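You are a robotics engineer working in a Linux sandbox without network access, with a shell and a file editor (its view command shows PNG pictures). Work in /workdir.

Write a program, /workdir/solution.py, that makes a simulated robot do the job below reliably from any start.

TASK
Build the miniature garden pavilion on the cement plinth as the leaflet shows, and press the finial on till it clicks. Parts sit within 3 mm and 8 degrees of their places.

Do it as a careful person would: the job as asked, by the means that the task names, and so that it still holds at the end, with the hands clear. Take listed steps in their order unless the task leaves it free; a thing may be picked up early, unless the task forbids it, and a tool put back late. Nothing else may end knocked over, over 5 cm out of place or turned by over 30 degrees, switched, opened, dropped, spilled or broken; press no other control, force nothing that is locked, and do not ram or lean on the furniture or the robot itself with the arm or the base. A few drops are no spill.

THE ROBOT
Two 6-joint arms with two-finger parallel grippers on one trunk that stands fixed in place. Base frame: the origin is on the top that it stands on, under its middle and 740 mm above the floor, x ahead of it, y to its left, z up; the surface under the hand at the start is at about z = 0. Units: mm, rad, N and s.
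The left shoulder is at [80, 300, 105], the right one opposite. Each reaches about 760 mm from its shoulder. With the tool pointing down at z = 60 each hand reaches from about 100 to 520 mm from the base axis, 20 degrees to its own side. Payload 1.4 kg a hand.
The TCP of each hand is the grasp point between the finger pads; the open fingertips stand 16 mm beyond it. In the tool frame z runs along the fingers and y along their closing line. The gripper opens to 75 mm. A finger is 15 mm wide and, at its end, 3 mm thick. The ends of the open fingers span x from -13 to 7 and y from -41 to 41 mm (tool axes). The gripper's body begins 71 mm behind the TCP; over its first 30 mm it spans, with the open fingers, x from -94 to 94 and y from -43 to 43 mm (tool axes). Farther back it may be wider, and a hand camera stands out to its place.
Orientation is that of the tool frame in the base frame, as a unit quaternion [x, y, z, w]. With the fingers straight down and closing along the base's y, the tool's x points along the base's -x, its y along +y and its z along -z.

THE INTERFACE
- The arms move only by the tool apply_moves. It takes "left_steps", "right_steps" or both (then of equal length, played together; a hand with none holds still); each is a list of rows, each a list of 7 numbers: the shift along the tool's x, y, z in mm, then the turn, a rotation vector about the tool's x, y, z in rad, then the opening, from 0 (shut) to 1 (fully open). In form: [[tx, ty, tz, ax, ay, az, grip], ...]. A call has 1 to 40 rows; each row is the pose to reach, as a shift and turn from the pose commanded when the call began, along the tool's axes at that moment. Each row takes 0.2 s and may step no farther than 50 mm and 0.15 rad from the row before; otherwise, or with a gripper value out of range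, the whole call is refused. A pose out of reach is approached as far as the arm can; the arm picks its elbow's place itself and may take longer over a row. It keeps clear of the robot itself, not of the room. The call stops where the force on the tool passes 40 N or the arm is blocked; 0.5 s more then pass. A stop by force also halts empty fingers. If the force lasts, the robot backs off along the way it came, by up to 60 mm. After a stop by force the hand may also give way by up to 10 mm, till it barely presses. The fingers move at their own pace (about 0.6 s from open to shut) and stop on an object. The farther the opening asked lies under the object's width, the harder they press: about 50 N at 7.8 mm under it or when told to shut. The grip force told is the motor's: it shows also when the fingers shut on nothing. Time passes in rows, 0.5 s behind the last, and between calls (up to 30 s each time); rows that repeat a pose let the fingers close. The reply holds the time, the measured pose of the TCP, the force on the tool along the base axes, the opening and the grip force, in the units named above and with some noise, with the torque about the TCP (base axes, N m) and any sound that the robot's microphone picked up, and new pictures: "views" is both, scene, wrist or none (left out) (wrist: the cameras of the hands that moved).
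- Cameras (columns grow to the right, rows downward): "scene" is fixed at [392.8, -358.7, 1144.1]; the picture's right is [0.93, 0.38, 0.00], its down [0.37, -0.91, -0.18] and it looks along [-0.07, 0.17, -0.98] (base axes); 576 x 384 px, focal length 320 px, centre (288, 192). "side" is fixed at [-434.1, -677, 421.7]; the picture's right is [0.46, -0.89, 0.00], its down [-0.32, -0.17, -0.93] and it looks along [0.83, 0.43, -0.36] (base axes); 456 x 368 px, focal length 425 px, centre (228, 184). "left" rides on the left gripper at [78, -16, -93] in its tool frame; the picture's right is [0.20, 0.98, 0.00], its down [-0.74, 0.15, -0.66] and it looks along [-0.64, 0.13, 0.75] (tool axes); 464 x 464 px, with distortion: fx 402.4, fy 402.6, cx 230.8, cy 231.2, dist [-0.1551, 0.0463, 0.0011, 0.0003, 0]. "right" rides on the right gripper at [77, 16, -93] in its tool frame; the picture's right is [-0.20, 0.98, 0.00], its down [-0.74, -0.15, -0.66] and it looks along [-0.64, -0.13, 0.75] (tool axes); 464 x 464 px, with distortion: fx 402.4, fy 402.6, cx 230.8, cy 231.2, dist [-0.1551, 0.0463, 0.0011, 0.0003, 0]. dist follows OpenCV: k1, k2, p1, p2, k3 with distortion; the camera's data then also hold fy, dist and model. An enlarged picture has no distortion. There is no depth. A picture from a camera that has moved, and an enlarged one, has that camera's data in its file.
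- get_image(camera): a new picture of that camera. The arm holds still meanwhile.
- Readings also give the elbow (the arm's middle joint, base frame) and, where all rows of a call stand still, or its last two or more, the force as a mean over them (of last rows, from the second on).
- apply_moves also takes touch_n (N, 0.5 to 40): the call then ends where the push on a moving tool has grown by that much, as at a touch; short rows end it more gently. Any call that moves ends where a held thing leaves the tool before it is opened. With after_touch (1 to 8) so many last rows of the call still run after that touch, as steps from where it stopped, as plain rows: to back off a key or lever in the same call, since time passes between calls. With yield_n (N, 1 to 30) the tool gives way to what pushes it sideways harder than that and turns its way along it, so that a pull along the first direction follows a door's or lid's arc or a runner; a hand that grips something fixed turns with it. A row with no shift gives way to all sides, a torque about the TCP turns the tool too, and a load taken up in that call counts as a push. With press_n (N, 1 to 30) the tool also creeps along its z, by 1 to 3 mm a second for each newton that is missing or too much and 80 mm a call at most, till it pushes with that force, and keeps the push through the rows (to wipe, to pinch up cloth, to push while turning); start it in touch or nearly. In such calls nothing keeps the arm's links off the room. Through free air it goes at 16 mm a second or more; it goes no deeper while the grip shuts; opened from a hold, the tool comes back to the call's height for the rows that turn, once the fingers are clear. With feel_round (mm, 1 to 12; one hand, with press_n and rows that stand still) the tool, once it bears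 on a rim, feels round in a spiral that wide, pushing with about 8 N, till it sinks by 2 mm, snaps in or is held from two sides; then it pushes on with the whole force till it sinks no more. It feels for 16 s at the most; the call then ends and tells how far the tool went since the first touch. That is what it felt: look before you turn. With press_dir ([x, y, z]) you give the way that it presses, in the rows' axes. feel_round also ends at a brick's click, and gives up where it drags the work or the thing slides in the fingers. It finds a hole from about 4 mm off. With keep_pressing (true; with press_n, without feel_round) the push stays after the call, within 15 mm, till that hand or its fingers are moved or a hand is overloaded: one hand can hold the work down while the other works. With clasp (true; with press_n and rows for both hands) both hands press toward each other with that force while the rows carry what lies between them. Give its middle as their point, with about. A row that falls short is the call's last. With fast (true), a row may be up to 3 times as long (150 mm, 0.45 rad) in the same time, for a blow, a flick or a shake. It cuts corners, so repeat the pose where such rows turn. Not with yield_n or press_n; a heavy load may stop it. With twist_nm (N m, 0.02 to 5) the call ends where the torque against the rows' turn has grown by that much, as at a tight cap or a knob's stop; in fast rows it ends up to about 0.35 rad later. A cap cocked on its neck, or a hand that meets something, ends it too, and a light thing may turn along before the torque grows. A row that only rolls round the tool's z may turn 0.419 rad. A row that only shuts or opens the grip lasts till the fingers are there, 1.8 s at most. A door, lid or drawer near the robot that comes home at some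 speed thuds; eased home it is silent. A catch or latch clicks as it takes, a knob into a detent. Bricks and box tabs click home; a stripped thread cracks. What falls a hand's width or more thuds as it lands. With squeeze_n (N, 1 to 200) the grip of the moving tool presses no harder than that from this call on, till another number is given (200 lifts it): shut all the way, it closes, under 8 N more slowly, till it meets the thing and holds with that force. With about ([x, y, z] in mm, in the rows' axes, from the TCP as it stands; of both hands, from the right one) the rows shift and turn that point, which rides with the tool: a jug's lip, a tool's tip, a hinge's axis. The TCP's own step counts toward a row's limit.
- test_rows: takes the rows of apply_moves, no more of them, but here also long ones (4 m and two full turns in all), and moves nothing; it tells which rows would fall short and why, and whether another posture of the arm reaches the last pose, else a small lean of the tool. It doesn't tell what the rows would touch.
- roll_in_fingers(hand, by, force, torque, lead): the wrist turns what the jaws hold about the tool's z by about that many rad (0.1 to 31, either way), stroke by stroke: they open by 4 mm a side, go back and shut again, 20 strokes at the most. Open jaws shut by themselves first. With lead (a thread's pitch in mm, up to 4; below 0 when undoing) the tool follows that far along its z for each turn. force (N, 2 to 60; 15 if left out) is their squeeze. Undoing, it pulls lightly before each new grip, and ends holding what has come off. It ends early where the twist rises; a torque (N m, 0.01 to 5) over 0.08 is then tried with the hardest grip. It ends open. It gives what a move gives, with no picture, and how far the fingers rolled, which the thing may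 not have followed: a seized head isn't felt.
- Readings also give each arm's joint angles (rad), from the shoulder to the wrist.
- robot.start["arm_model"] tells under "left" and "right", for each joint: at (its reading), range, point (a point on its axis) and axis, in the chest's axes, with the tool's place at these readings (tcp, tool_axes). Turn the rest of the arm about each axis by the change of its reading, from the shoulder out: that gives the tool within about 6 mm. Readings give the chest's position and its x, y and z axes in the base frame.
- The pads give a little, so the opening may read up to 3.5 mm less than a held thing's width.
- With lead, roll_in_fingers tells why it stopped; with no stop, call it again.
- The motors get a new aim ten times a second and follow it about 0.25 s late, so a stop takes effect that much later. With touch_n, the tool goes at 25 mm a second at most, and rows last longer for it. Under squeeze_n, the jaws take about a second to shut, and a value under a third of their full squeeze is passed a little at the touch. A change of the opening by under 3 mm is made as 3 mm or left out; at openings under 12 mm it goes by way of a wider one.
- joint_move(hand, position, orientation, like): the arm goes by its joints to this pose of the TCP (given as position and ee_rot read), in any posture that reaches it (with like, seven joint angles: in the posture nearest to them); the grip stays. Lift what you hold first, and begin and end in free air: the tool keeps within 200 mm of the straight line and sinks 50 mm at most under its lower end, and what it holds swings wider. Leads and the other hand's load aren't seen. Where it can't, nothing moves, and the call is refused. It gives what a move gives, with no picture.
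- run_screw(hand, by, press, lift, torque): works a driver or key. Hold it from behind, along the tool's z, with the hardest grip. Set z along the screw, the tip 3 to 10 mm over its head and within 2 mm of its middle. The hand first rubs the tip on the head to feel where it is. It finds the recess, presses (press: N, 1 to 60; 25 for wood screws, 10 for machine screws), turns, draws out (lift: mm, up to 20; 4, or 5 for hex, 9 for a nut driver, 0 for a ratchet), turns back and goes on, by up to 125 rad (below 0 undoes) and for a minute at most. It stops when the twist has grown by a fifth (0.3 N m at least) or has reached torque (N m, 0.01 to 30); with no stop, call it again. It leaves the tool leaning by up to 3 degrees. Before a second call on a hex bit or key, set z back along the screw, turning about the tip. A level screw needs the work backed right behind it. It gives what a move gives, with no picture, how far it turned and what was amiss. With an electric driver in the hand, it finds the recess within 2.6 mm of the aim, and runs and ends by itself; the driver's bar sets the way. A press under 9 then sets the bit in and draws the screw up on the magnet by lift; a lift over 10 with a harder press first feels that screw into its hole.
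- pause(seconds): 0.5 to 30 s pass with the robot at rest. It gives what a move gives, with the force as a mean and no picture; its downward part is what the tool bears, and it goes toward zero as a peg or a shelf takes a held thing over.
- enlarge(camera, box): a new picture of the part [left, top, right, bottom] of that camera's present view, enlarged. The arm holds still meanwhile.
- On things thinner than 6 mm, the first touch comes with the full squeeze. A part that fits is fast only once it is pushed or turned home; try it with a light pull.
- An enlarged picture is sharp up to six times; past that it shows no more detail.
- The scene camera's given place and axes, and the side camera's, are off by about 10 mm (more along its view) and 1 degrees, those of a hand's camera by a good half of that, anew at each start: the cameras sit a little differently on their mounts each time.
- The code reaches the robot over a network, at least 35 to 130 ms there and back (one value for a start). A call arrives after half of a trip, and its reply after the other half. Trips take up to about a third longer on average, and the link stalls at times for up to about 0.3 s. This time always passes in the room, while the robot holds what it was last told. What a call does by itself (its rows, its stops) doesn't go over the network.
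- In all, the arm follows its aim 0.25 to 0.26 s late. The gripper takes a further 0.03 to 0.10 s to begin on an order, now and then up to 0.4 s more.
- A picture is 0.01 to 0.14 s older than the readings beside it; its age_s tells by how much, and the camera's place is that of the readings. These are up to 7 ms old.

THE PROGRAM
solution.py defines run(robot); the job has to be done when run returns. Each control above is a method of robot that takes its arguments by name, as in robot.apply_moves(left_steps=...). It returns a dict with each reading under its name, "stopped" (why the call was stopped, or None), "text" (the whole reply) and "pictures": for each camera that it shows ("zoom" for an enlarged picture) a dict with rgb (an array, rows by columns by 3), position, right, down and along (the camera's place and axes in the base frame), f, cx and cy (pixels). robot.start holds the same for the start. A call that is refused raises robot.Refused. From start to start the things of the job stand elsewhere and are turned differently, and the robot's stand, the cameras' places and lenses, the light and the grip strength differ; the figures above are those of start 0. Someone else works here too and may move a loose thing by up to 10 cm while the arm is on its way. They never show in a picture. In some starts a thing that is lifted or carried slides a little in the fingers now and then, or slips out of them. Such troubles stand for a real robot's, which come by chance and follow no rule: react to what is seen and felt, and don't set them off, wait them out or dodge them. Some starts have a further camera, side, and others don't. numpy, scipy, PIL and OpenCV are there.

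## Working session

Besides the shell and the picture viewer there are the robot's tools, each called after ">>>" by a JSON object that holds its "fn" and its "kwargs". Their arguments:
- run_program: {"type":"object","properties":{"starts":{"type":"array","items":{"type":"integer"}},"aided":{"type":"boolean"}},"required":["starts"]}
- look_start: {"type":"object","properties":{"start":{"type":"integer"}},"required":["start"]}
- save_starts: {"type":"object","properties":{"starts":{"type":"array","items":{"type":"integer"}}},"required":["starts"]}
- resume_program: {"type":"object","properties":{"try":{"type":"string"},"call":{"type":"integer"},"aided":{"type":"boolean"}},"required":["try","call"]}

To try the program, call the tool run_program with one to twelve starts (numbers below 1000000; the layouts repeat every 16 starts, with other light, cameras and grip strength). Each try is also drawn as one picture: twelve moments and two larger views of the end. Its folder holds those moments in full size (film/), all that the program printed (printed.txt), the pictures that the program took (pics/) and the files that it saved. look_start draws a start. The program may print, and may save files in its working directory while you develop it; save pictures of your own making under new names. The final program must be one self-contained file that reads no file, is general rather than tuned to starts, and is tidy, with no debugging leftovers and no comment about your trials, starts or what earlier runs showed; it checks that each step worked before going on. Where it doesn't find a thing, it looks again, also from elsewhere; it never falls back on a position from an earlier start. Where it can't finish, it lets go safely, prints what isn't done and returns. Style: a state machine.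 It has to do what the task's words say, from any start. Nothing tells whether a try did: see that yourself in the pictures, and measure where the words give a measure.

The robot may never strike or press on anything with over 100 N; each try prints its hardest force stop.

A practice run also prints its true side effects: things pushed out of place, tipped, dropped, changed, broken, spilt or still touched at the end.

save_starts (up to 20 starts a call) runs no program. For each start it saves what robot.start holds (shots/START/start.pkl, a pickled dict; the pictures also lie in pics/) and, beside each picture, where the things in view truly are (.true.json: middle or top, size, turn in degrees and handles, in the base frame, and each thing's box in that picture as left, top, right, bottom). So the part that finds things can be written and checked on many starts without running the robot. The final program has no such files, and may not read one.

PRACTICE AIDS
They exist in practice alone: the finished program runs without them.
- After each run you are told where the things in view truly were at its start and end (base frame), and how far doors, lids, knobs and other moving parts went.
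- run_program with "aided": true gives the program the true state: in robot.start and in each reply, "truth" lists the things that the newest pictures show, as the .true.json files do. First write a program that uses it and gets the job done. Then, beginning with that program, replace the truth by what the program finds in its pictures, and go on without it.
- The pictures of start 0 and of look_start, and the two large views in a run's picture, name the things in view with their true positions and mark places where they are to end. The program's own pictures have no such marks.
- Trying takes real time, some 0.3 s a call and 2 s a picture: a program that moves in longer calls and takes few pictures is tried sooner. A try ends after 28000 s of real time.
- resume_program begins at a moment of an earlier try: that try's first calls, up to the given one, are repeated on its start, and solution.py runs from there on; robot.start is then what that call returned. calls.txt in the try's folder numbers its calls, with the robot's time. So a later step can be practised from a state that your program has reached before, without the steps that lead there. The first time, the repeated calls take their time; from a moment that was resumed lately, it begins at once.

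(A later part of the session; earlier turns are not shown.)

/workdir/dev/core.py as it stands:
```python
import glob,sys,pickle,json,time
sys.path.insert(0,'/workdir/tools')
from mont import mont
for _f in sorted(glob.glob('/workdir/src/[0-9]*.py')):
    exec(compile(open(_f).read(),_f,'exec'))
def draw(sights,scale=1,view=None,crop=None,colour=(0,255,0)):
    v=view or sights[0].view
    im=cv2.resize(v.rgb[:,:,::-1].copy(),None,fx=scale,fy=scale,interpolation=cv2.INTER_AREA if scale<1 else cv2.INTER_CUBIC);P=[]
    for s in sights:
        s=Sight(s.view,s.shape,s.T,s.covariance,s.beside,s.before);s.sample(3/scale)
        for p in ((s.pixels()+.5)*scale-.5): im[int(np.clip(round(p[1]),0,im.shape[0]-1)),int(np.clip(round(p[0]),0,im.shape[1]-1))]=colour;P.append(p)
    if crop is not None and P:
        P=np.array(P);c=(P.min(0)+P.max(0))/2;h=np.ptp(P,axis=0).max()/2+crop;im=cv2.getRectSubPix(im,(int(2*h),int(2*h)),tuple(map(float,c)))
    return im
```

```bash
cd /workdir; wc -l src/*; cat src/80_job*
```

```text
   106 src/10_geometry.py
   133 src/20_shape.py
   166 src/25_parts.py
   103 src/30_belief.py
   258 src/35_vision.py
   136 src/40_chain.py
   230 src/45_arm.py
   171 src/50_room.py
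   373 src/60_world.py
   150 src/70_plan.py
    96 src/75_pull.py
   607 src/80_job.py
  2529 total


# ----------------------------------------------------------------------------
# The job, as a state machine: each state is a method that returns the next one.
# ----------------------------------------------------------------------------

class Lost(Trouble):
    """A thing is not where it was believed to be."""


class Aim:
    """Where a part's foot is to be set, against the middle of its seat as the pictures show it. Each miss tells
    how the foot drifts on its way down, and makes it less likely that the seat truly lies where the foot has landed."""
    CATCH = 1.0

    def __init__(self, doubt):
        random = np.random.default_rng(0)
        self.seats = random.multivariate_normal(np.zeros(2), doubt, 900) * random.uniform(0.7, 1.6, (900, 1))
        self.odds, self.drifts, self.offset = np.ones(900), [], np.zeros(2)

    def missed(self, landing):
        self.drifts.append(np.clip(landing - self.offset, -1.5, 1.5))
        self.odds[np.linalg.norm(self.seats - self.offset - self.drifts[-1], axis=1) < self.CATCH] *= 0.15
        best = self.seats[((distance_matrix(self.seats, self.seats) < self.CATCH) @ self.odds).argmax()]
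        self.offset = best - np.sum(self.drifts, 0) / (len(self.drifts) + 1)


class Job:
    MOST_TRIES, MOST_PULLS, MOST_MISSES = 20, 9, 4
    HOVER, PLUNGE = 3.0, 5.0
    DIP = np.eye(6)[SHOULDER]

    def __init__(self, robot):
        self.robot, self.world = robot, World(robot)
        self.place = self.errand = self.aim = self.watcher = self.origin = self.stand = None
        self.calibrated, self.restarts, self.shunned, self.tries, self.plinth_set = [], [], [], 0, False

    def run(self):
        state = self.fold_arms
        while state:
            try:
                state = state()
            except (Trouble, self.robot.Refused) as trouble:
                print(f"{state.__name__}: {trouble}")
                self.tries += 1
                state = self.recover if self.tries < self.MOST_TRIES + 6 else self.report

    # -- moves and looks that the states share --------------------------------

    def find_way(self, arm, goal, escape=4):
        """Takes an arm, with what it holds, through free air to a posture; returns whether there was a way."""
        path = route(arm, self.world.room(arm, now=True), goal, escape) if np.isfinite(goal).all() else None
        if path is not None:
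            arm.move(path)
            arm.anchor()
        return path is not None

    def go(self, arm, goal, escape=4):
        if not self.find_way(arm, goal, escape):
            raise Trouble(f"there is no free way for the {arm.side} arm")

    def tour(self, arm, point, nearest, farthest, count):
        """Takes a hand's camera to one place after another from which it sees a point, and yields at each."""
        for q in viewpoints(arm, self.world.room(arm, now=True), point, nearest, farthest, count):
            if self.find_way(arm, q):
                yield q

    def send_home(self, arm):
        """Folds an arm away; if the other one is in its way, that one goes first."""
        if np.abs(arm.q - arm.HOME).max() > 4 * DEG and not self.find_way(arm, arm.HOME):
            self.find_way(self.world.other(arm), arm.HOME)
            self.go(arm, arm.HOME, 25)

    def make_way_for(self, arm):
        self.watcher = None
        self.send_home(self.world.other(arm))

    def fold_away(self):
        """Sends both arms home, the one that only watched first."""
        for arm in sorted(self.world.arms, key=lambda arm: arm is not self.watcher):
            self.send_home(arm)
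        self.watcher = None

    def rise(self, arm, straight):
        path = rising(arm, arm.tool.T, straight)
        path = path[((path > arm.chain.limits[:, 0] + DEG) & (path < arm.chain.limits[:, 1] - DEG)).all(1)]
        arm.move(path if len(path) else [arm.q - self.DIP * 8 * DEG], 9, 0)

    def look(self, arm, *things, **ball):
        """Takes a picture and checks these things in it, after what they stand in. Returns what it says of the last."""
        world = self.world
        self.view = arm.picture(**ball)
        supports = [support for support in (world.rack, world.plinth) if any(thing.parent is support for thing in things)]
        self.seen = {thing: world.observe(thing, self.view) for thing in dict.fromkeys(supports + list(things))}
        for thing in things:
            if thing.place and thing.kind is not POST and thing.missed >= 4:
                world.let_fall(thing, None)
                raise Lost(f"the {thing.kind.name} has left its place")
        return self.seen[things[-1]]

    def open_places(self):
        filled = [part.place for part in self.world.parts]
        return next((left for step in LEAFLET_STEPS if (left := [place for place in step if place not in filled])), [])

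    # -- finding things ---------------------------------------------------------

    def fold_arms(self):
        for arm in self.world.arms:
            arm.move([arm.q - np.eye(6)[SHOULDER] * 50 * DEG, arm.HOME])
            arm.jump(arm.HOME)
        self.world.overview = View(self.robot.get_image(camera="scene")["pictures"]["scene"], self.world.scene)
        return self.survey

    def survey(self):
        """Looks over the table with the scene camera, with the arms out of its way in one posture after another."""
        world, self.errand = self.world, None
        grid = level_grid(*(world.top() + [[100, 30], [-50, -30]]), 25, 20).reshape(-1, 3)
        unseen = np.ones(len(grid))
        self.fold_away()
        for _ in range(4):
            hidden = np.zeros(len(grid), bool)
            for arm in world.arms:
                hidden |= self.stand_aside(arm, grid, unseen)
            unseen *= np.where(hidden, 1, 0.05)
            world.overview = world.scene_view()
            world.review(world.overview)
            if world.find_missing(world.overview):
                return self.choose
        return self.sweep

    def stand_aside(self, arm, grid, weights):
        """Moves an arm to where it hides least of the weighted grid from the scene camera; returns what it hides."""
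        postures = arm.HOME + np.random.default_rng(0).uniform([-90, -15, -50, -20, 0, 0], [90, 50, 25, 110, 0, 0], (400, 6)) * DEG
        balls = arm.balls(postures)
        fit = (balls[:, 7:, 2] > 250).all(1) & (balls[:, 15:, 2] > 370).all(1) & (balls[..., 1] * -arm.camera_side > 130).all(1)
        fit &= np.isfinite(arm.chain.strain(postures)) & (self.world.room(arm, now=True).cost(arm, postures, FULL_GAP, arm.load()) == 0)
        options = [(Balls(each, 60).hides(grid, self.world.scene.T[:3, 3]), q) for each, q in zip(balls[fit], postures[fit])]
        hidden, q = min(options, key=lambda option: option[0] @ weights, default=(weights < 0, arm.HOME))
        self.go(arm, q)
        return hidden

    def sweep(self):
        """Looks over the table with the hands' cameras for what the scene camera did not show."""
        world = self.world
        for point in level_grid(*(world.top() + [[200, 130], [0, 0]]), 210, 0).reshape(-1, 3):
            arm = min(world.arms, key=lambda arm: length(point - arm.chain.base))
            self.make_way_for(arm)
            for _ in self.tour(arm, point, 380, 450, 1):
                if world.find_missing(arm.picture()):
                    return self.choose
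        print("Not found:", ", ".join(thing.kind.name for thing in world.things if not thing.known))
        self.tries += 3
        return self.choose

    def calibrate(self):
        """Learns how the errand's arm stands off its readings, by looking at large things from several sides.
        If they don't stand as surveyed, one may have been moved: then this is begun anew after another survey."""
        arm, world = self.errand.arm, self.world
        self.make_way_for(arm)
        marks = sorted((thing for thing in world.things[1:5] if thing.known), key=lambda thing: length(thing.middle - arm.chain.base))
        memory, world.strain = world.belief.memory(), 0
        for mark, count, opening in (marks[0], 4, FULL_GAP), (marks[1], 3, 40):
            arm.grip(opening)
            for _ in self.tour(arm, mark.middle, 250, 350, count):
                view = arm.picture()
                world.observe_fingers(arm, view)
                verdicts = [world.observe(thing, view) for thing in dict.fromkeys([mark] + marks)]
                if (False in verdicts or world.strain > 25) and self.restarts.count(arm) < 2:
                    self.restarts.append(arm)
                    world.belief.recall(memory)
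                    arm.note(arm.reply)
                    return self.survey
        if np.sqrt(np.trace(arm.tool.covariance(marks[0])[:3, :3])) > 4:
            raise Lost(f"the {arm.side} camera does not find the {marks[0].kind.name}")
        self.calibrated.append(arm)
        return self.choose

    # -- setting the plinth ---------------------------------------------------------

    def judge_plinth(self):
        """Plans the next pull, as long as the plinth stands where a panel could not be put in, or has been drawn too far."""
        world, here = self.world, self.world.plinth.T @ PLINTH_MIDDLE
        if self.origin is None and panel_costs(world, [here])[0] > 14:
            self.origin, self.stand = here, better_stand(world)
        if self.origin is not None and self.tries < self.MOST_PULLS:
            if length((here - self.origin)[:2, 3]) > MOST_SHIFT + 3 or panel_costs(world, [here])[0] > 10.5:
                self.errand = plan_pull(world, self.origin, self.stand)
        if self.errand is None:
            self.plinth_set, self.tries = True, 0
            return self.choose
        return self.hook if self.errand.arm in self.calibrated else self.calibrate

    def hook(self):
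        """Brings the shut fingers over a socket of the plinth."""
        arm, plinth, pick = self.errand.arm, self.errand.part, self.errand.pick
        self.make_way_for(arm)
        arm.grip(0)
        self.go(arm, rising(arm, plinth.T @ pick, 4)[-1])
        if self.look(arm, plinth) is False:
            raise Lost("the plinth is not where it was")
        arm.move(rising(arm, plinth.T @ pick, 4)[::-1], 8, 3)
        self.line_up()
        return self.pull

    def pull(self):
        """Dips the fingertips into the socket and draws the plinth along."""
        arm, plinth, way = self.errand.arm, self.errand.part, self.errand.way
        arm.move(arm.solve(shifted(plinth.T @ self.errand.pick, -Z * np.array([[4], [7], [10]]))), 3, 3)
        start, far = arm.tool.T, length(way) + PULL_PLAY
        for along in np.minimum(np.arange(6, far + 24, 6), far):
            stopped = arm.strive(arm.solve(shifted(start, unit(way) * along - 3 * Z)))
            if stopped or (arm.tool.T - start)[:3, 3] @ unit(way) > length(way) - 2:
                break
        arm.relax()
        middle = dragged(plinth.T @ PLINTH_MIDDLE, self.errand.socket, way)[-1]
        self.world.lay(plinth, middle @ inverse(PLINTH_MIDDLE), 3 + length(way) / 5, 2 + length(way) / 10)
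        self.rise(arm, 12)
        if not any([self.look(arm, plinth) for _ in self.tour(arm, plinth.middle, 280, 360, 2)]):
            raise Lost("the plinth is not where it was drawn to")
        return self.choose

    # -- taking a part ----------------------------------------------------------------

    def choose(self):
        """Plans the next errand."""
        world, places = self.world, self.open_places()
        self.errand, self.tries = None, self.tries + 1
        if not places or world.clicked and places[0].kind is not FINIAL or self.tries > self.MOST_TRIES:
            return self.put_away
        for arm in world.arms:
            if arm.held and arm.held.kind not in [place.kind for place in places]:
                self.errand = plan_set_down(world, arm.held)
                return self.set_down if self.errand else self.put_away
        parts = [part for part in world.parts if part.kind in [place.kind for place in places] and part.known and not part.place]
        if not (parts and world.plinth.known and world.loaded):
            return self.survey
        if places[0].kind is POST and not self.plinth_set:
            return self.judge_plinth
        if self.place not in places:
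            self.place, self.shunned = hardest_first(world, places), []
        parts = [part for part in parts if part.kind is self.place.kind]
        parts = [part for part in parts if world.held(part)] or [part for part in parts if part.parent is world.plinth] or parts
        if not parts:
            return self.survey
        if self.place.kind is FINIAL and world.sits(parts[0], self.place):
            self.errand = plan_press(world, self.place, parts[0], self.shunned)
        else:
            self.errand = plan(world, self.place, parts, self.shunned)
        if self.errand is None and not world.snug:
            world.snug = True
            return self.choose
        if self.errand is None:
            for part in parts:
                part.known = not part.astray
            raise Trouble(f"neither hand can bring the {self.place.kind.name} to its place")
        if self.errand.arm.held:
            return self.bring if self.errand.place else self.set_down
        return self.calibrate if self.errand.arm not in self.calibrated else self.examine if self.errand.part.vague else self.pick

    def examine(self):
        """Looks at a fallen part from close by, to tell it from itself turned over or end for end."""
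        world, arm, part = self.world, self.errand.arm, self.errand.part
        self.make_way_for(arm)
        arm.grip(FULL_GAP)
        votes, part.vague = np.zeros(4), False
        for _ in self.tour(arm, part.middle, 190, 260, 3):
            if self.look(arm, part):
                sights = world.reversals(part, self.view)
                votes += [sight.evidence for sight in sights]
                world.adopt(part, sights[votes.argmax()])
                votes = votes[np.arange(4) ^ votes.argmax()]
        return self.choose

    def pick(self):
        """Brings the open hand over the part and makes sure that it is still there."""
        errand, world = self.errand, self.world
        arm, part = errand.arm, errand.part
        self.make_way_for(arm)
        arm.grip(min(errand.grasp.width + world.pick_play, FULL_GAP))
        planned = part.T
        self.go(arm, rising(arm, planned @ errand.pick, world.lift(part))[-1])
        seen = self.look(arm, part)
        if not seen and self.tries < 4 and world.observe(world.plinth, self.view) is False:
            raise Lost("the plinth is not where it was")
        if part.parent is None and (not seen or part.kind in (STEP, FINIAL)):
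< truncated lines 299-327 >
... errand.pick = inverse(part.T) @ shifted(goal, Z * min(held_up + 0.5, 3))
                arm.forget_lag()
        raise Trouble(f"the fingers do not come to the {part.kind.name}")

    def reach(self):
        """Lowers the open fingers around the part."""
        arm, part, pick = self.errand.arm, self.errand.part, self.errand.pick
        arm.move(rising(arm, part.T @ pick, self.world.lift(part))[:-4:-1], 10)
        if self.look(arm, part) is False:
            raise Lost(f"the {part.kind.name} is not under the fingers")
        arm.move(rising(arm, shifted(part.T @ pick, Z), self.world.lift(part))[-4::-1], 7, 4)
        self.line_up()
        return self.grasp

    def grasp(self):
        """Shuts the fingers, and lifts the part if they have met it."""
        arm, part, grasp = self.errand.arm, self.errand.part, self.errand.grasp
        arm.relax()
        arm.grip(0)
        if not grasp.width - 3.5 < arm.gap < grasp.width + 2:
            raise Trouble(f"the fingers shut to {arm.gap:.1f} mm on the {part.kind.name}")
        if part.parent is not None:
            part.parent.loosen(on_top(part.parent.T, 1.5, 1, 0.01))
        local = inverse(nudge(grasp.T @ pose(p=PAD), self.pad_offset() * [1, 0, 1, 0, 1, 0]) @ pose(p=-PAD))
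        part.reset(arm.tool, local, about_pads(local, spread((1.0, 0.25, 0.8), (0.5, 0.8, 0.5))))
        arm.held, part.fallen, part.astray, part.vague = part, (), False, False
        if grasp in BULB_GRASPS:
            return self.press
        self.rise(arm, self.world.lift(part))
        self.check_hold()
        return self.bring if self.errand.place else self.set_down

    def check_hold(self, *others):
        """Makes sure that the hand still holds its part, and sees how it sits in the fingers and against the others."""
        arm, part = self.errand.arm, self.errand.part
        if arm.gap < self.errand.grasp.width / 2:
            raise Lost(f"the {part.kind.name} is no longer in the fingers")
        self.look(arm, *others, part)

    def let_go(self, straight):
        arm = self.errand.arm
        arm.relax()
        arm.held.hang_on(None)
        arm.held = None
        arm.grip(min(self.errand.grasp.width + PUT_PLAY, FULL_GAP))
        self.rise(arm, straight)

    def set_down(self):
        """Sets the part on the table top, to be taken anew."""
        arm, part, target = self.errand.arm, self.errand.part, self.errand.put
        self.go(arm, rising(arm, target @ inverse(part.local), CLEAR)[-1])
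        self.check_hold()
        path = rising(arm, target @ inverse(part.local), CLEAR)
        arm.move(np.vstack([path[::-1], arm.solve(shifted(target, -2.5 * Z) @ inverse(part.local))]), 6, 4)
        self.let_go(CLEAR)
        self.world.lay(part, part.T, 3, 6)
        self.look(arm, part)
        return self.choose

    # -- putting a part in ----------------------------------------------------------

    def over_rim(self, height):
        """The part's pose at this height over where it first meets its seat."""
        errand = self.errand
        seat = nearest_equal(errand.part.kind, self.world.seat(errand.place), errand.put)
        return shifted(seat, Z * (errand.place.depth + height))

    def height(self):
        return self.errand.part.T[2, 3] - self.over_rim(0)[2, 3]

    def lever(self):
        """How far the part sinks for each radian of the shoulder."""
        return length((self.errand.part.T[:3, 3] - self.errand.arm.chain.base)[:2]) - 20

    def seat_things(self):
        """The plinth, the parts that make the errand's seat, and its part."""
        world, errand = self.world, self.errand
        return [world.plinth, *(part for part in world.parts if part.place and part.kind is errand.place.on), errand.part]

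    def watch(self):
        """Looks at the part and its seat with the other hand's camera; returns what it says of the part."""
        place = self.errand.place
        rim = carry(self.world.seat(place), Z * place.depth / 2)
        return self.watcher and self.look(self.watcher, *self.seat_things(), point=rim, radius=place.kind.shape.radius + 55)

    def look_at_seat(self):
        self.watch()
        self.check_hold(*self.seat_things()[:-1])

    def bring(self):
        """Carries the part to just over its seat."""
        arm, part = self.errand.arm, self.errand.part
        self.make_way_for(arm)
        self.go(arm, rising(arm, self.over_rim(5) @ inverse(part.local), 5)[-1])
        self.look_at_seat()
        if self.seen[self.world.plinth] is False and not any(self.seen[thing] for thing in self.seen if thing is not part):
            raise Lost("the plinth is not where it was")
        arm.move(rising(arm, self.over_rim(5) @ inverse(part.local), 5)[:-4:-1], 10)
        self.look_at_seat()
        return self.post_watcher

    def post_watcher(self):
        """Brings the other hand's camera to where it sees the part and its seat from the side."""
        world, arm = self.world, self.errand.arm
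        idle = world.other(arm)
        for posture in islice(world.side_views(arm, self.seat_things()), 3):
            self.watcher = idle
            if idle.opening < FULL_GAP:
                idle.grip(FULL_GAP)
            self.go(idle, posture)
            if self.look(idle, world.plinth, point=world.plinth.middle, radius=210) and self.watch():
                break
        self.check_hold(*self.seat_things()[:-1])
        ray = unit((self.errand.part.middle - arm.camera.T[:3, 3])[:2])
        self.aim = Aim(0.4 * np.eye(2) + (0.4 if self.watcher else 3) * np.outer(ray, ray))
        return self.pass_tier if self.errand.part.kind is STEP else self.hover

    def pass_tier(self):
        """Takes the step block down in front of the plinth's tier, which rises right beside its recess."""
        arm, part = self.errand.arm, self.errand.part
        column = np.array([self.over_rim(height) for height in (max(self.height(), 9), 9)])
        arm.move(arm.solve(shifted(column, -7 * self.world.plinth.T[:3, 1]) @ inverse(part.local)), 6)
        return self.hover

    def foot_miss(self, T):
        """How far to the side of its seat the part's foot is at its worst corner, if the part has the pose T."""
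        corners = self.errand.part.shape.corners
        foot = corners[corners[:, 2] < 3]
        return np.linalg.norm((carry(T, foot) - carry(self.over_rim(0), foot))[:, :2], axis=1).max()

    def is_guided(self):
        """Whether the part is below the rim of its seat and in line with it."""
        part, sunk = self.errand.part, -self.height()
        return sunk > 2.5 and self.foot_miss(part.T) < 4 + sunk / 20 and lean_of(inverse(self.over_rim(0)) @ part.T) < 5 * DEG

    def hover(self):
        """Lines the part up so that a dip of the shoulder alone lands it in its seat."""
        arm, part, aside, held_up = self.errand.arm, self.errand.part, np.r_[self.aim.offset, 0], 0
        for attempt in range(10):
            goal = arm.solve(shifted(self.over_rim(0), aside) @ inverse(part.local)) - self.DIP * self.HOVER / self.lever()
            arm.run_up(goal)
            held_up = held_up + 1 if arm.tool.T[2, 3] > arm.tool_at(goal)[2, 3] + 3 else 0
            self.look_at_seat()
            if held_up == 3:
                return self.withdraw
            landing = arm.tool_at(arm.q + self.DIP * self.height() / self.lever()) @ part.local
            if self.foot_miss(shifted(landing, -aside)) < 0.7 + 0.12 * attempt and not held_up:
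                break
        return self.dip

    def dip(self):
        """Lowers the part by the shoulder, and leans on it lightly if it stays on the rim."""
        arm, part = self.errand.arm, self.errand.part
        arm.play(np.linspace(arm.aim, arm.aim + self.DIP * (self.height() + self.PLUNGE) / self.lever(), 7)[1:])
        for _ in range(3):
            if 2.5 > self.height() > -3.5:
                arm.play([arm.aim + arm.lean(part.middle, -2.5 * Z)] * 3)
        self.look_at_seat()
        return self.sink if self.is_guided() else self.withdraw

    def withdraw(self):
        """Lifts the part off its seat for another attempt."""
        arm, part = self.errand.arm, self.errand.part
        if self.world.clicked:
            return self.release
        self.aim.missed((part.T - self.over_rim(0))[:2, 3])
        arm.relax()
        column = shifted(part.T, Z * np.linspace(0, max(12 - self.height(), 6), 8)[1:, None])
        arm.move(arm.solve(column @ inverse(part.local)), 4)
        arm.anchor()
        arm.forget_lag()
        if len(self.aim.drifts) == self.MOST_MISSES:
            raise Trouble(f"the {part.kind.name} does not go into its place")
        self.look_at_seat()
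        return self.pass_tier if part.kind is STEP else self.hover

    def sink(self):
        """Lowers the part, which its seat now guides; down a long groove, it looks on the way.
        It makes for the very middle of the place, so that the play of one seat upon another does not add up."""
        world, arm, part, place = self.world, self.errand.arm, self.errand.part, self.errand.place
        depth = place.depth - self.errand.drop
        for goal in [stop for stop in (18, 45) if stop < depth - 8] + [depth + 2, depth + 6]:
            heights = np.linspace(self.height(), -goal, int(abs(self.height() + goal) / 8) + 3)[1:]
            centring = (world.plinth.T @ place.T - world.seat(place))[:3, 3] * [1, 1, 0]
            arm.move(arm.solve(np.array([shifted(self.over_rim(height), centring) for height in heights]) @ inverse(part.local)), 3, 3)
            self.look_at_seat()
            if self.height() < 2 - depth or not self.is_guided():
                break
        if self.height() > -0.6 * depth or not self.is_guided():
            return self.withdraw
        return self.press if part.kind is FINIAL and 0 <= self.errand.grasp.tilt <= 70 else self.release

    def press(self):
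        """Presses the finial down ever harder, without letting it stray, till it clicks."""
        arm, point = self.errand.arm, self.errand.part.middle
        arm.relax()
        start, aim = arm.q, arm.aim
        J = arm.chain.jacobian(start + arm.joints.offsets, point)
        for force in np.arange(2, 50, 2):
            if self.world.clicked or length(arm.reply[arm.side + "_contact_force"]) > 32:
                break
            if arm.play(np.linspace(arm.aim, aim + arm.lean(point, -force * Z), 4)[1:]):
                break
            aim = aim - 0.6 * np.linalg.solve(J, J @ (arm.q - start) * [1, 1, 0, 1, 1, 1])
        return self.release

    def release(self):
        world, part, place = self.world, self.errand.part, self.errand.place
        seat = self.over_rim(-place.depth)
        self.let_go(place.depth + 5 - self.errand.drop)
        part.reset(world.plinth, inverse(world.plinth.T) @ seat, spread((0.7, 0.7, 1), 1.2))
        part.sunk = place.depth
        world.plinth.loosen(on_top(world.plinth.T, 0.7, 0.4, 0.01))
        return self.check

    def check(self):
        """Sees whether the part that was just let go sits in its place."""
        world, arm, part, place = self.world, self.errand.arm, self.errand.part, self.errand.place
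        seen, tour = bool(self.watch()), self.tour(arm, part.middle, 220, 320, 3)
        seen |= bool(self.look(arm, *self.seat_things()))
        while not (seen and world.sits(part, place)) and next(tour, None) is not None:
            seen |= bool(self.look(arm, *self.seat_things()))
        if not (seen or world.clicked):
            print(f"The {part.kind.name} is not to be seen in its place.")
            world.let_fall(part, place)
            return self.trace
        if world.clicked or world.sits(part, place) and part.kind is not FINIAL:
            if part.kind is POST:
                part.reset(world.plinth, place.T, spread((0.35, 0.35, 0.2), (0.2, 0.2, 1.5)))
            part.reset(world.plinth, nearest_equal(part.kind, part.local, place.T), part.covariance(world.plinth))
            part.place, part.astray, world.snug, self.tries = place, False, False, 0
            print(f"The {part.kind.name} is in its place.")
        else:
            self.shunned.append((arm, self.errand.grasp))
        return self.choose

    # -- when things go wrong, and the end -------------------------------------------

    def recover(self):
        """Lifts the hand clear, with its part if it still holds it, so that the work can be planned anew."""
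        world, errand, dropped = self.world, self.errand, False
        if errand:
            arm, part = errand.arm, errand.part
            if arm.held and (world.clicked or errand.grasp in BULB_GRASPS):
                return self.release
            arm.relax()
            if arm.held:
                arm.grip(0)
                dropped = arm.gap < errand.grasp.width / 2
            elif errand.grasp and arm.gap < errand.grasp.width + PUT_PLAY:
                arm.grip(min(errand.grasp.width + PUT_PLAY, FULL_GAP))
            if dropped:
                arm.held = None
                world.let_fall(part, errand.place)
            elif errand.grasp:
                self.shunned.append((arm, errand.grasp))
            if arm.held:
                part.loosen(about_pads(part.local, spread((3, 0.3, 3), (1, 4, 1))))
            column = arm.solve(shifted(arm.tool.T, Z * np.arange(0, 130, 5)[:, None]))
            column = column[np.isfinite(column).all(1)]
            self.rise(arm, 5 * (world.room(arm).measure(arm, column, arm.opening, arm.load())[0] == 0).sum() + 1)
            arm.anchor()
        return self.put_away if self.tries >= self.MOST_TRIES else self.trace if dropped else self.survey

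    def trace(self):
        """Looks from several sides for a part that has left the fingers, around where it fell."""
        world, arm, part, place = self.world, self.errand.arm, self.errand.part, self.errand.place
        self.make_way_for(arm)
        arm.grip(FULL_GAP)
        for _ in self.tour(arm, part.middle, 260, 360, 4):
            self.look(arm, world.plinth, world.rack)
            if not part.known or world.observe(part, self.view) is False:
                world.find(part, self.view, part.kind.rests)
        return self.survey if not part.known else self.check if place and world.sits(part, place) else self.choose

    def put_away(self):
        """Sets down what a hand still holds, and folds the arms away."""
        world = self.world
        for arm in world.arms:
            if arm.held:
                self.errand = plan_set_down(world, arm.held)
                if self.errand:
                    return self.set_down
        self.fold_away()
        return self.report

    def report(self):
        filled = [part.place for part in self.world.parts]
        missing = [place.kind.name for step in LEAFLET_STEPS for place in step if place not in filled]
        print("Not put in place: " + ", ".join(missing) if missing else "The pavilion is built, and the finial has clicked on.")


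def run(robot):
    Job(robot).run()
```

```bash
cd /workdir; sed -n 295,330p src/80_job.py; cat src/70_plan.py; cat src/25_parts.py
```

```text
        return self.choose if length(moved[:3]) > 12 or length(moved[3:]) > 12 * DEG else self.reach

    def pad_offset(self):
        """How far the pads stand from where they are to pinch the part."""
        errand = self.errand
        return gap(errand.part.T @ errand.pick @ pose(p=PAD), errand.arm.tool.T @ pose(p=PAD))

    def line_up(self):
        """Looks and corrects till the fingers stand where they are to, or as low as what they meet lets them."""
        errand, arm, part = self.errand, self.errand.arm, self.errand.part
        for attempt in range(8):
            if self.look(arm, part) is False:
                raise Lost(f"the {part.kind.name} is not at the fingers")
            if (np.abs(self.pad_offset()) < np.r_[1.2, 1.4, 1.2, np.ones(3) * DEG] * (1 + attempt / 6)).all():
                return
            goal = part.T @ errand.pick
            arm.run_up(arm.solve(goal))
            held_up = arm.tool.T[2, 3] - goal[2, 3]
            if attempt == 2 and held_up > 1.5:
                errand.pick = inverse(part.T) @ shifted(goal, Z * min(held_up + 0.5, 3))
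                arm.forget_lag()
        raise Trouble(f"the fingers do not come to the {part.kind.name}")

    def reach(self):
        """Lowers the open fingers around the part."""
        arm, part, pick = self.errand.arm, self.errand.part, self.errand.pick
        arm.move(rising(arm, part.T @ pick, self.world.lift(part))[:-4:-1], 10)
        if self.look(arm, part) is False:
            raise Lost(f"the {part.kind.name} is not under the fingers")
        arm.move(rising(arm, shifted(part.T @ pick, Z), self.world.lift(part))[-4::-1], 7, 4)
        self.line_up()
        return self.grasp

    def grasp(self):
        """Shuts the fingers, and lifts the part if they have met it."""
        arm, part, grasp = self.errand.arm, self.errand.part, self.errand.grasp


# ----------------------------------------------------------------------------
# Choosing the hand and the grasp that take a part to its place.
# ----------------------------------------------------------------------------

LEEWAY_COSTS = np.inf, np.inf, 3, 1.5, 0.5, 0


class Errand:
    """One pick and one put. pick: the tool's pose in the part's frame; put: the part's pose at the end.
    place: None for a stop on the table top. drop: how far the part is left to slide down by itself."""

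    def __init__(self, cost, arm, part, grasp, pick, put, place=None, drop=0.0):
        self.cost, self.arm, self.part, self.grasp, self.place, self.drop = cost, arm, part, grasp, place, drop
        self.pick, self.put = inverse(part.T) @ pick, put @ inverse(grasp.T)


def pick_costs(world, arm, part):
    """For each grasp: what it costs to take the part by it, and the tool's pose for that.
    Close to the arm's own base, the robot is asked what it allows."""
    grasps = grasps_of(part.kind)
    if world.held(part):
        costs = np.where((grasps == nearest_grasp(part)) & (arm.held is part), 4.0, np.inf)
        return costs, np.array([part.T @ grasp.T for grasp in grasps])
    room = world.room(arm)
    room.cramped[0] = 36
    costs, tools = grasp_costs(arm, room, part.kind, part.T, grasps, world.lift(part), world.pick_play)
    for k in np.flatnonzero(np.isfinite(costs)):
        q = arm.solve(tools[k])
        if room.measure(arm, q, FULL_GAP)[1][0] < 16:
            costs[k] += LEEWAY_COSTS[arm.leeway(q)]
    return costs + [grasp.cost for grasp in grasps], tools


def nearest_grasp(part):
    """The grasp that is most like the way in which a held part sits in the fingers."""
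    pads = pose(p=PAD)
    return min(grasps_of(part.kind), key=lambda grasp: length(gap(pads, part.local @ grasp.T @ pads) * [1, 1, 1, 40, 40, 40]))


def put_costs(world, arm, place, built=()):
    """For each grasp: what it costs to put a part in this place, the tool's pose there and the drop that is left."""
    options = []
    for drop in (0, 15, 30, 45, 60) if place.depth > 50 else (0, 4) if place.depth > 10 else (0,):
        T = shifted(world.seat(place), Z * drop)
        room = world.room(arm, extra=[(place.kind.shape, T)] + [(other.kind.shape, world.seat(other)) for other in built])
        costs, tools = grasp_costs(arm, room, place.kind, T, grasps_of(place.kind), place.depth + 5 - drop, PUT_PLAY)
        options.append((costs + drop / 20 + 0.3 * (drop > 0), tools, np.full(len(costs), drop)))
    best = np.argmin([costs for costs, _, _ in options], 0)
    return [np.array(each)[best, np.arange(len(best))] for each in zip(*options)]


def hardest_first(world, places):
    """The place that would be hardest to reach once the others are filled."""
    def cost(place):
        others = [other for other in places if other is not place]
        return min(np.min(put_costs(world, arm, place, others)[0] + [grasp.cost for grasp in grasps_of(place.kind)]) for arm in world.arms)

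    return max(places, key=cost) if len(places) > 1 else places[0]


def dislike(arm, grasps, shunned):
    """What each grasp costs for being like those that have failed."""
    return np.array([sum(3 / (1 + abs(grasp.tilt - other.tilt) / 10) for hand, other in shunned if hand is arm) for grasp in grasps])


def plan_press(world, place, finial, shunned):
    """The best errand that takes the finial on its pin by the bulb, where the fingers can't slide down it."""
    errands = []
    for arm in world.arms:
        costs, tools = grasp_costs(arm, world.room(arm), FINIAL, finial.T, BULB_GRASPS, 4, PICK_PLAY)
        costs += dislike(arm, BULB_GRASPS, shunned) + [grasp.cost for grasp in BULB_GRASPS]
        errands += [Errand(cost, arm, finial, grasp, tool, tool, place) for cost, grasp, tool in zip(costs, BULB_GRASPS, tools)]
    return cheapest(errands)


def cheapest(errands):
    return min((errand for errand in errands if np.isfinite(errand.cost)), key=lambda errand: errand.cost, default=None)


def plan(world, place, parts, shunned):
    """The best errand that brings one of these parts to the place, or at least nearer to it; None if there is none."""
    grasps = grasps_of(place.kind)
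    puts = {arm: put_costs(world, arm, place) for arm in world.arms}
    picks = {(arm, part): pick_costs(world, arm, part) for arm in world.arms for part in parts}
    errands = []
    for (arm, part), (costs, tools) in picks.items():
        if not world.held(part):
            costs += dislike(arm, grasps, shunned)
        total = costs + puts[arm][0] + 3 * world.held(part) * dislike(arm, grasps, shunned)
        k = total.argmin()
        errands.append(Errand(total[k], arm, part, grasps[k], tools[k], puts[arm][1][k], place, puts[arm][2][k]))
    best = min(errands, key=lambda errand: errand.cost)
    part = min(parts, key=lambda part: min(picks[arm, part][0].min() for arm in world.arms))
    if best.cost > 13:
        errands += stopovers(world, part, {arm: picks[arm, part] for arm in world.arms}, puts)
    return cheapest(errands) or (plan_set_down(world, part) if world.snug or world.held(part) else None)


def plan_set_down(world, part):
    """The best errand that gets a part onto the open top, as nearly upright as may be."""
    return cheapest(stopovers(world, part, {arm: pick_costs(world, arm, part) for arm in world.arms}, {}))


def ways_down(world, part, anyhow):
    """The ways to set a part down, the cheapest first: (cost, pose at rest, pose in which it is let go).
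    At a pinch it may be left to tip into its rest; anyhow: or to tumble as it hangs from upright fingers."""
    kind, ways = part.kind, []
    for rest in kind.rests if anyhow or kind is FINIAL or lean_of(part.T) > 0.5 else kind.rests[:1]:
        size = np.ptp(carry(rest, kind.shape.corners), axis=0)
        for axis in [0 * X] + [X, -X, Y, -Y] * world.snug:
            tipped = kind.shape.resting(turn(axis * np.arctan2(size[1::-1] @ axis[:2] ** 2, size[2]) / 2) @ rest[:3, :3])
            ways.append(((4 if anyhow else 1.3) * lean_of(rest) + length(axis), rest, tipped))
    if anyhow and world.held(part):
        ways.append((12, *[kind.shape.resting(tool_axes(0, 0) @ part.local[:3, :3])] * 2))
    return sorted(ways, key=lambda way: way[0])


def stopovers(world, part, picks, puts):
    """Errands that set a part down on the top where it can be taken anew, by either hand, as puts need it if any are given."""
    kind, grasps, random = part.kind, grasps_of(part.kind), np.random.default_rng(int(max(arm.reply["t"] for arm in world.arms)))
    rooms = {arm: world.room(arm, without=[part]) for arm in world.arms}
    ring = at_height(np.vstack([circle(kind.shape.radius * k + 15) for k in (0, 0.5, 1)]), 6)
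    spots = [flat_pose(*spot, 0, random.uniform(0, 2 * np.pi)) for spot in random.uniform(*(world.top() + [[130], [-130]]), (500, 2))]
    spots = [spot for spot in spots if rooms[world.arms[0]].freedom(carry(spot, ring), 0)]

    def best_grasp(T, costs, play):
        options = []
        for arm in world.arms:
            some = np.flatnonzero(np.isfinite(costs[arm]))
            there, tools = grasp_costs(arm, rooms[arm], kind, T, grasps[some], CLEAR, play)
            options += [(costs[arm][k] + cost, arm, k, tool) for k, cost, tool in zip(some, there, tools)]
        return min(options, key=lambda option: option[0], default=(np.inf,))

    def by_way_of(rest, tipped):
        for count, spot in enumerate(spots):
            cost, *way = best_grasp(spot @ tipped, {arm: picks[arm][0] for arm in world.arms}, PUT_PLAY)
            if puts and np.isfinite(cost):
                cost += best_grasp(spot @ rest, {arm: puts[arm][0] + [grasp.cost for grasp in grasps] for arm in puts}, PICK_PLAY)[0]
            if np.isfinite(cost):
                yield cost + 2 + 8 * (kind in (SCREEN, RAILING)), *way
            elif count > (40 if world.snug else 150):
                return

    errands = []
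    for extra, *poses in ways_down(world, part, not puts):
        for cost, arm, k, tool in islice(by_way_of(*poses), 20 * (len(errands) <= 20)):
            errands.append(Errand(cost + extra, arm, part, grasps[k], picks[arm][1][k], tool))
    return errands


# ----------------------------------------------------------------------------
# The kit, and the leaflet's steps. Each thing's origin is under its middle;
# the plinth's is under the middle of the posts, with the step toward -y.
# ----------------------------------------------------------------------------

CORNERS = square(100)
TIER = 30.0


def plinth_shape():
    shape = Shape().block(rectangle(164, 194, 0, -15), 0, 14.5).block(square(136), 14.5, TIER)
    for x, y in CORNERS:
        shape.rim(square(17, x, y), TIER)
    for radius, x, y in (8.6, -29, -14), (8.6, 29, -14), (10.6, 0, 4):
        shape.rim(circle(radius, x, y), TIER)
    return shape.rim(rectangle(47.6, 33.2, 0, -87.2), 14.5)


def step_shape():
    shape = Shape().filler(rectangle(46, 32), 0, 12).filler(rectangle(46, 18, 0, 7), 12, 20)
    profile = np.array([(-16, 1), (-16, 12), (-2, 12), (-2, 20), (16, 20), (16, 1), (-16, 1)])
    ends = [np.c_[np.full(len(profile), x), profile] for x in (-23, 23)]
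    shape.lines += list(zip(*ends))[:-1]
    return shape.stroke(ends[0]).stroke(ends[1])


def post_shape():
    shape = Shape().block(square(16), 1, 12, top=False, sides=False).filler(square(14), 0, 1).filler(square(8), 12, 88)
    for x, y in square(2):
        shape.filler(square(5.5, 5.25 * x, 5.25 * y), 12, 91)
        shape.stroke(np.array([(8 * x, 8 * y, 1), (8 * x, 8 * y, 91)]))
        shape.stroke(np.array([(8 * x, 0, 12), (8 * x, 2.5 * y, 12), (8 * x, 2.5 * y, 91), (8 * x, 8 * y, 91),
                               (2.5 * x, 8 * y, 91), (2.5 * x, 8 * y, 12), (0, 8 * y, 12)]))
    return shape.lathe([(3.3, 88), (3.3, 98), (1.7, 100)], [2])


def frame_shape():
    shape = Shape()
    for width in 118, 84:
        shape.rim(square(width), 0).rim(square(width), 12)
        shape.lines += list(zip(at_height(square(width), 0), at_height(square(width), 12)))
    for side in -50.5, 50.5:
        shape.filler(rectangle(118, 17, 0, side), 0, 12).filler(rectangle(17, 118, side, 0), 0, 12)
    for x, y in CORNERS:
        shape.rim(circle(4, x, y, 16), 12)
    return shape


def large_roof_shape():
    shape = Shape().block(square(82.8), 2, 8, top=False).filler(square(79), 0, 2).block(square(156), 8, 12)
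    shape.loft(square(156), 12, square(90), 22, False, False, False).loft(square(90), 22, square(30), 41, False, False, False)
    return shape.block(square(30), 41, 62.6, foot=False).filler(square(27.2), 62.6, 64)


def small_roof_shape():
    shape = Shape().block(square(86), 0, 4).loft(square(86), 4, square(17.6), 25.5, False, False, False)
    return shape.lathe([(8, 25.5), (8, 40), (2.37, 40), (2.37, 47.5), (1.1, 49)], [0, 1])


def finial_shape():
    return Shape().lathe([(7.5, 0), (7.5, 10.4), (4.4, 13.5), (6.5, 16.6), (0.7, 27)], [0, 1, 3])


def leaflet_shape():
    low, high = rectangle(420, 193), rectangle(420, 2, 0, 57)
    face = np.vstack([at_height(low[:2], 0), at_height(high[1::-1], 265), at_height(low[:1], 0)])
    return Shape().solid(at_height(low, 0), at_height(high, 265)).stroke(face)


class Colour:
    def __init__(self, hues, saturations, lights=(0, 256)):
        self.hues, self.saturations, self.lights = hues, saturations, lights

    def is_like(self, other):
        return all(a[0] < b[1] and b[0] < a[1] for a, b in ((self.hues, other.hues), (self.saturations, other.saturations)))

    def mask(self, view):
        hue, saturation, light = view.colours
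        return (((hue - self.hues[0]) % 360 <= self.hues[1] - self.hues[0]) & (light > self.lights[0]) & (light < self.lights[1])
                & (saturation >= self.saturations[0]) & (saturation <= self.saturations[1]))


TOP = Colour((197, 245), (0.12, 0.6), (0, 240))
GREY = Colour((0, 360), (0, 0.15), (65, 256))
GREEN = Colour((140, 197), (0.25, 9))
RED = Colour((-20, 40), (0.22, 9))
ORANGE = Colour((15, 46), (0.38, 9))
BROWN = Colour((0, 55), (0.11, 0.55))
PINE = Colour((45, 80), (0.18, 9))
GOLD = Colour((62, 100), (0.3, 9))


class Kind:
    """turns: how often it looks the same in a turn about z (ROUND: always).
    holds: where it can be pinched, as the first arguments of Grasp.
    lying: the turns, in degrees, that take it from upright to the other ways in which it lies still."""

    def __init__(self, name, shape, colour, turns, holds=(), lying=()):
        self.name, self.shape, self.colour, self.turns, self.holds = name, shape, colour, turns, holds
        self.rests = [shape.resting(turn(vector * DEG)) for vector in (0 * Z, *lying)]

    def equals(self, T):
        return T @ flat_pose(0, 0, 0, np.arange(self.turns) * 2 * np.pi / self.turns)

    def yaws(self, rest, last):
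        """The turns on the top that are worth trying in a search, around the last one; the leaflet faces the robot."""
        middle, half = (-90 * DEG, 45) if self is LEAFLET else (last, 180 / self.turns if lean_of(rest) < 0.1 else 180)
        return middle + np.arange(-half, half + 1, 15 if self.shape.radius < 60 else 7.5) * DEG


def nearest_equal(kind, T, near):
    """Of the poses in which a thing at T looks the same, the one that is turned least against near."""
    angle = yaw_of(inverse(T) @ near)
    step = 2 * np.pi / kind.turns
    return T @ flat_pose(0, 0, 0, angle if kind.turns == ROUND else round(angle / step) * step)


ROUND = 24
PLINTH = Kind("plinth", plinth_shape(), GREY, 1)
RACK = Kind("parts holder", Shape().block(rectangle(230, 130), 0, 18), PINE, 2)
LEAFLET = Kind("leaflet", leaflet_shape(), GREY, 1)
STEP = Kind("step block", step_shape(), GREY, 1,
            [(0, 7, z, way, 46, cost) for z, cost in ((12, 0), (15.5, 1)) for way in (90, -90)]
            + [(0, 1, 14, way, 46, 2) for way in (90, -90)]
            + [(0, y, z, way, width, cost) for y, z, width, cost in ((7, 17.5, 18, 2), (0, 8, 32, 1)) for way in (0, 180)],
            [-90 * X, 90 * X, 90 * Y, -90 * Y, 150 * X, 180 * X])
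STOOL = Kind("drum stool", Shape().lathe([(7.1, 0), (7.85, 0.7), (7.85, 23.6), (7.1, 25)], [1, 2, 3]), GREEN, ROUND,
             [(0, 0, 16, 0, 15.8, 0), (0, 0, 19.5, 0, 15.8, 0.7), (0, 0, 9, 90, 25, 4, 1)], [90 * Y])
TABLE = Kind("miniature table", Shape().lathe([(10, 0), (10, 28), (15.6, 28), (15.6, 37)], [0, 2, 3]), GREY, ROUND,
             [(0, 0, 30, 0, 31.2, 0), (0, 0, 33, 0, 31.2, 0.7), (0, 0, 8, 0, 20, 3), (0, 0, 14, 90, 38, 4, 1)], [79 * Y, 180 * Y])
POST = Kind("grooved post", post_shape(), RED, 4,
            [(0, 0, z, 0, 16, cost) for z, cost in ((42, 0.3), (58, 0), (76, 0.6))], [90 * Y])
SCREEN = Kind("lattice screen", Shape().block(rectangle(90.4, 4), 0, 70), PINE, 2,
              [(x, 0, z, 0, 4, abs(x) / 60 + cost) for x in (-26, 0, 26) for z, cost in ((24, 0.3), (42, 0), (58, 0.2))], [90 * X])
RAILING = Kind("low railing", Shape().block(rectangle(90.4, 4), 0, 32), PINE, 2,
               [(x, 0, z, 0, 4, abs(x) / 60 + cost) for x in (-26, 0, 26) for z, cost in ((21, 0), (25, 0.3))], [90 * X])
FRAME = Kind("beam frame", frame_shape(), BROWN, 4,
             [(0, y, z, 0, 17, cost) for y in (-50.5, 50.5) for z, cost in ((6, 0), (8, 0.4), (9.5, 1.5))])
LARGE_ROOF = Kind("large roof", large_roof_shape(), ORANGE, 4, [(0, 0, 50, 0, 30, 0), (0, 0, 54, 0, 30, 0.5)])
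SMALL_ROOF = Kind("small roof", small_roof_shape(), ORANGE, 4,
                  [(0, 0, z, way, 16, cost) for z, cost in ((32, 0), (35, 0.6)) for way in range(0, 90, 15)])
FINIAL = Kind("finial", finial_shape(), GOLD, ROUND, [(0, 0, 10, 0, 15, 0), (0, 0, 7.5, 90, 27, 2, 1), (0, 0, 7.5, -90, 27, 2, 1)], [97 * Y])


class Place:
    """A part's place; depth: how far it sinks from where it first meets its seat; on: the parts that make the seat."""

    def __init__(self, kind, x, y, z, depth, on=None, degrees=0):
        self.kind, self.T, self.depth, self.on = kind, flat_pose(x, y, z, degrees * DEG), depth, on


LEAFLET_STEPS = [
    [Place(STEP, 0, -87.2, 7, 7.5)],
    [Place(STOOL, -29, -14, 18, 12), Place(STOOL, 29, -14, 18, 12), Place(TABLE, 0, 4, 18, 12)],
    [Place(POST, x, y, 18, 12) for x, y in CORNERS],
    [Place(SCREEN, 0, 50, TIER, 80, POST)],
    [Place(RAILING, x, 0, TIER, 80, POST, 90) for x in (-50, 50)],
    [Place(FRAME, 0, 0, 110, 8, POST)],
    [Place(LARGE_ROOF, 0, 0, 114, 8, FRAME)],
    [Place(SMALL_ROOF, 0, 0, 171.5, 6.5, LARGE_ROOF)],
    [Place(FINIAL, 0, 0, 211.5, 9, SMALL_ROOF)],
]
RACK_SLOTS = ([Place(POST, x, -45, 6, 12) for x in (-90, -30, 30, 90)]
              + [Place(RAILING, x, 5, 6, 12) for x in (-55, 55)] + [Place(SCREEN, 0, 47, 6, 12)])
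```

```bash
cd /workdir; grep -n "ck\|\[" runs/050_start148/dev.txt | grep -A60 "call=954" | head -90; awk '$1>=890 && $1<=935' runs/050_start148/dev.txt | head -90; cat dev/ck.py
```

```text
1224: 885 [choose] t=1192 call=954 rss 437
1226: 886 [pick] t=1192 call=954 rss 437
1244: 899 [bring] t=1225 call=972 rss 437
1245: 901   SOUND ['heard: thud']
1248: 901 [recover] t=1228 call=973 rss 437
1250: 902 [trace] t=1232 call=976 rss 437
1262: 917 [survey] t=1253 call=985 rss 437
1268: 931 [choose] t=1268 call=1002 rss 437
1269: 932 [choose] t=1268 call=1002 rss 437
1271: 933 [recover] t=1268 call=1002 rss 437
1272: 933 [survey] t=1268 call=1002 rss 437
1276: 942 [choose] t=1291 call=1016 rss 437
1278: 943 [recover] t=1291 call=1016 rss 437
1279: 943 [survey] t=1291 call=1016 rss 437
1283: 953 [choose] t=1310 call=1030 rss 437
1285: 954 [recover] t=1310 call=1030 rss 437
1286: 954 [survey] t=1310 call=1030 rss 437
1290: 964 [choose] t=1329 call=1044 rss 437
1292: 965 [recover] t=1329 call=1044 rss 437
1293: 965 [survey] t=1329 call=1044 rss 437
1297: 976 [choose] t=1349 call=1058 rss 437
1299: 976 [recover] t=1349 call=1058 rss 437
1300: 976 [survey] t=1349 call=1058 rss 437
1304: 986 [choose] t=1369 call=1072 rss 437
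1306: 987 [recover] t=1369 call=1072 rss 437
1307: 987 [survey] t=1369 call=1072 rss 437
1311: 998 [choose] t=1388 call=1086 rss 437
1313: 999 [recover] t=1388 call=1086 rss 437
1314: 999 [survey] t=1388 call=1086 rss 437
1318:1009 [choose] t=1409 call=1100 rss 437
1320:1010 [recover] t=1409 call=1100 rss 437
1321:1010 [survey] t=1409 call=1100 rss 437
1325:1019 [choose] t=1428 call=1114 rss 437
1327:1020 [recover] t=1428 call=1114 rss 437
1328:1020 [put_away] t=1428 call=1114 rss 437
1329:1023 [report] t=1440 call=1116 rss 437
 890      picture moved (1.6 0.5 0.3 -0.1 0.1 -0.1)
 890     v356 finial m0.56 n49 s0 (0.2 -0.3 0.1 0.2 0.0 0.0)
 890     v356 finial m0.63 n49 s0 (0.6 -0.2 0.2 -0.0 0.1 -0.0)
 890    find finial True (431.1 -193.5 6.9) yaw -62 lean 97
 891      picture moved (1.1 0.1 -0.0 -0.0 0.1 -0.1)
 891     v357 finial m0.62 n53 s3 (0.4 -0.7 -0.5 0.1 0.0 0.0)
 893     v358 finial m0.70 n62 s1 (0.6 -0.1 0.3 0.1 0.1 0.0)
 893      runup (0.11 -0.59 0.77 -0.28 -0.24 0.39) (-1.8 1.4 1.4)
 894     v359 finial m0.70 n62 s1 (0.6 0.0 0.2 -0.0 0.1 -0.0)
 895      runup (0.21 -0.10 -0.31 0.36 0.10 -0.01) (-0.0 1.1 1.8)
 895     v360 finial m0.70 n62 s1 (0.5 -0.3 0.3 0.1 0.1 0.0)
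 896      runup (-0.09 -0.15 0.03 0.01 -0.40 0.03) (0.4 0.3 1.5)
 897     v361 finial m0.70 n64 s0 (0.5 0.0 0.1 0.0 0.0 -0.0)
 897   around (0.2 0.8 0.2 -0.3 0.4 -0.0) runups 3
 898   grip 0 13.7
 899     v362 finial m0.60 n49 s2 (0.6 -0.0 -1.1 0.0 -0.0 -0.0)
 899 [bring] t=1225 call=972 rss 437
 901   SOUND ['heard: thud']
 901   !! apply_moves stopped in row 7 (right hand): the held thing left the tool; the commanded pose is now the measured one {'heard': 'thud'}
 901 >> bring: the right arm was stopped: stopped in row 7 (right hand): the held thing left the tool; the commanded pose is now the measured one
 901 [recover] t=1228 call=973 rss 437
 901   grip 0 0.0
 902 [trace] t=1232 call=976 rss 437
 902   grip 75.0 74.8
 905      picture moved (0.9 -3.0 0.6 0.1 -0.0 -0.1)
 905     v363 plinth m0.73 n254 s2 (-0.4 0.6 0.3 0.1 0.1 -0.2)
 908    find finial False  
 910      picture moved (0.5 -0.8 -0.1 0.2 0.0 -0.1)
 910     v364 plinth m0.83 n231 s1 (-0.4 -0.4 -0.1 -0.0 0.0 0.0)
 912    find finial False  
 913     v365 plinth m0.72 n173 s1 (-0.2 0.5 0.6 0.1 0.0 0.0)
 914    find finial False  
 916     v366 plinth m0.83 n307 s0 (-0.4 -0.0 0.0 0.0 0.0 -0.0)
 917    find finial False  
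 917 [survey] t=1253 call=985 rss 437
 926     v368 leaflet m0.84 n254 s6 (-0.1 -2.8 1.0 0.1 0.2 0.3)
 926     v368 plinth m0.89 n337 s2 (0.2 0.5 0.0 -0.0 0.0 -0.0)
 927     v368 parts holder m0.96 n233 s0 (-0.6 0.0 -0.1 -0.0 -0.0 -0.1)
 931     v370 finial m0.75 n26 s1 (-0.1 -2.0 0.1 -1.1 -0.0 -0.1)
 931    find finial True (413.1 -155.8 7.1) yaw 154 lean 97
 931 [choose] t=1268 call=1002 rss 437
 932 [choose] t=1268 call=1002 rss 437
 933 >> choose: neither hand can bring the finial to its place
 933 [recover] t=1268 call=1002 rss 437
 933 [survey] t=1268 call=1002 rss 437
from core import *
import os,types,re
def load(path):
    """offline: the job of a checkpoint"""
    src=open('/workdir/dev/spy.py').read().replace("open('dev.txt','w')","sys.stdout")
    import core
    g=vars(core)
    if '_Un' not in g: exec(src,g);g['_KEEP']=False
    path=glob.glob('/workdir/runs/'+path+'*')[0]
    robot=types.SimpleNamespace(Refused=KeyError)
    u=g['_Un'](open(path,'rb'));u.robot=robot
    job,n,first,top=u.load();robot.start=robot.first=first;job.world.top=lambda:top
    for c in [job.world.scene]+[a.camera for a in job.world.arms]: c.__dict__.setdefault('cast',np.zeros(2))
    for a in job.world.arms: a.__dict__.setdefault('adrift',False);a.__dict__.setdefault('angles',a.q)
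    job.world.__dict__.setdefault('snug',False)
    return job
```

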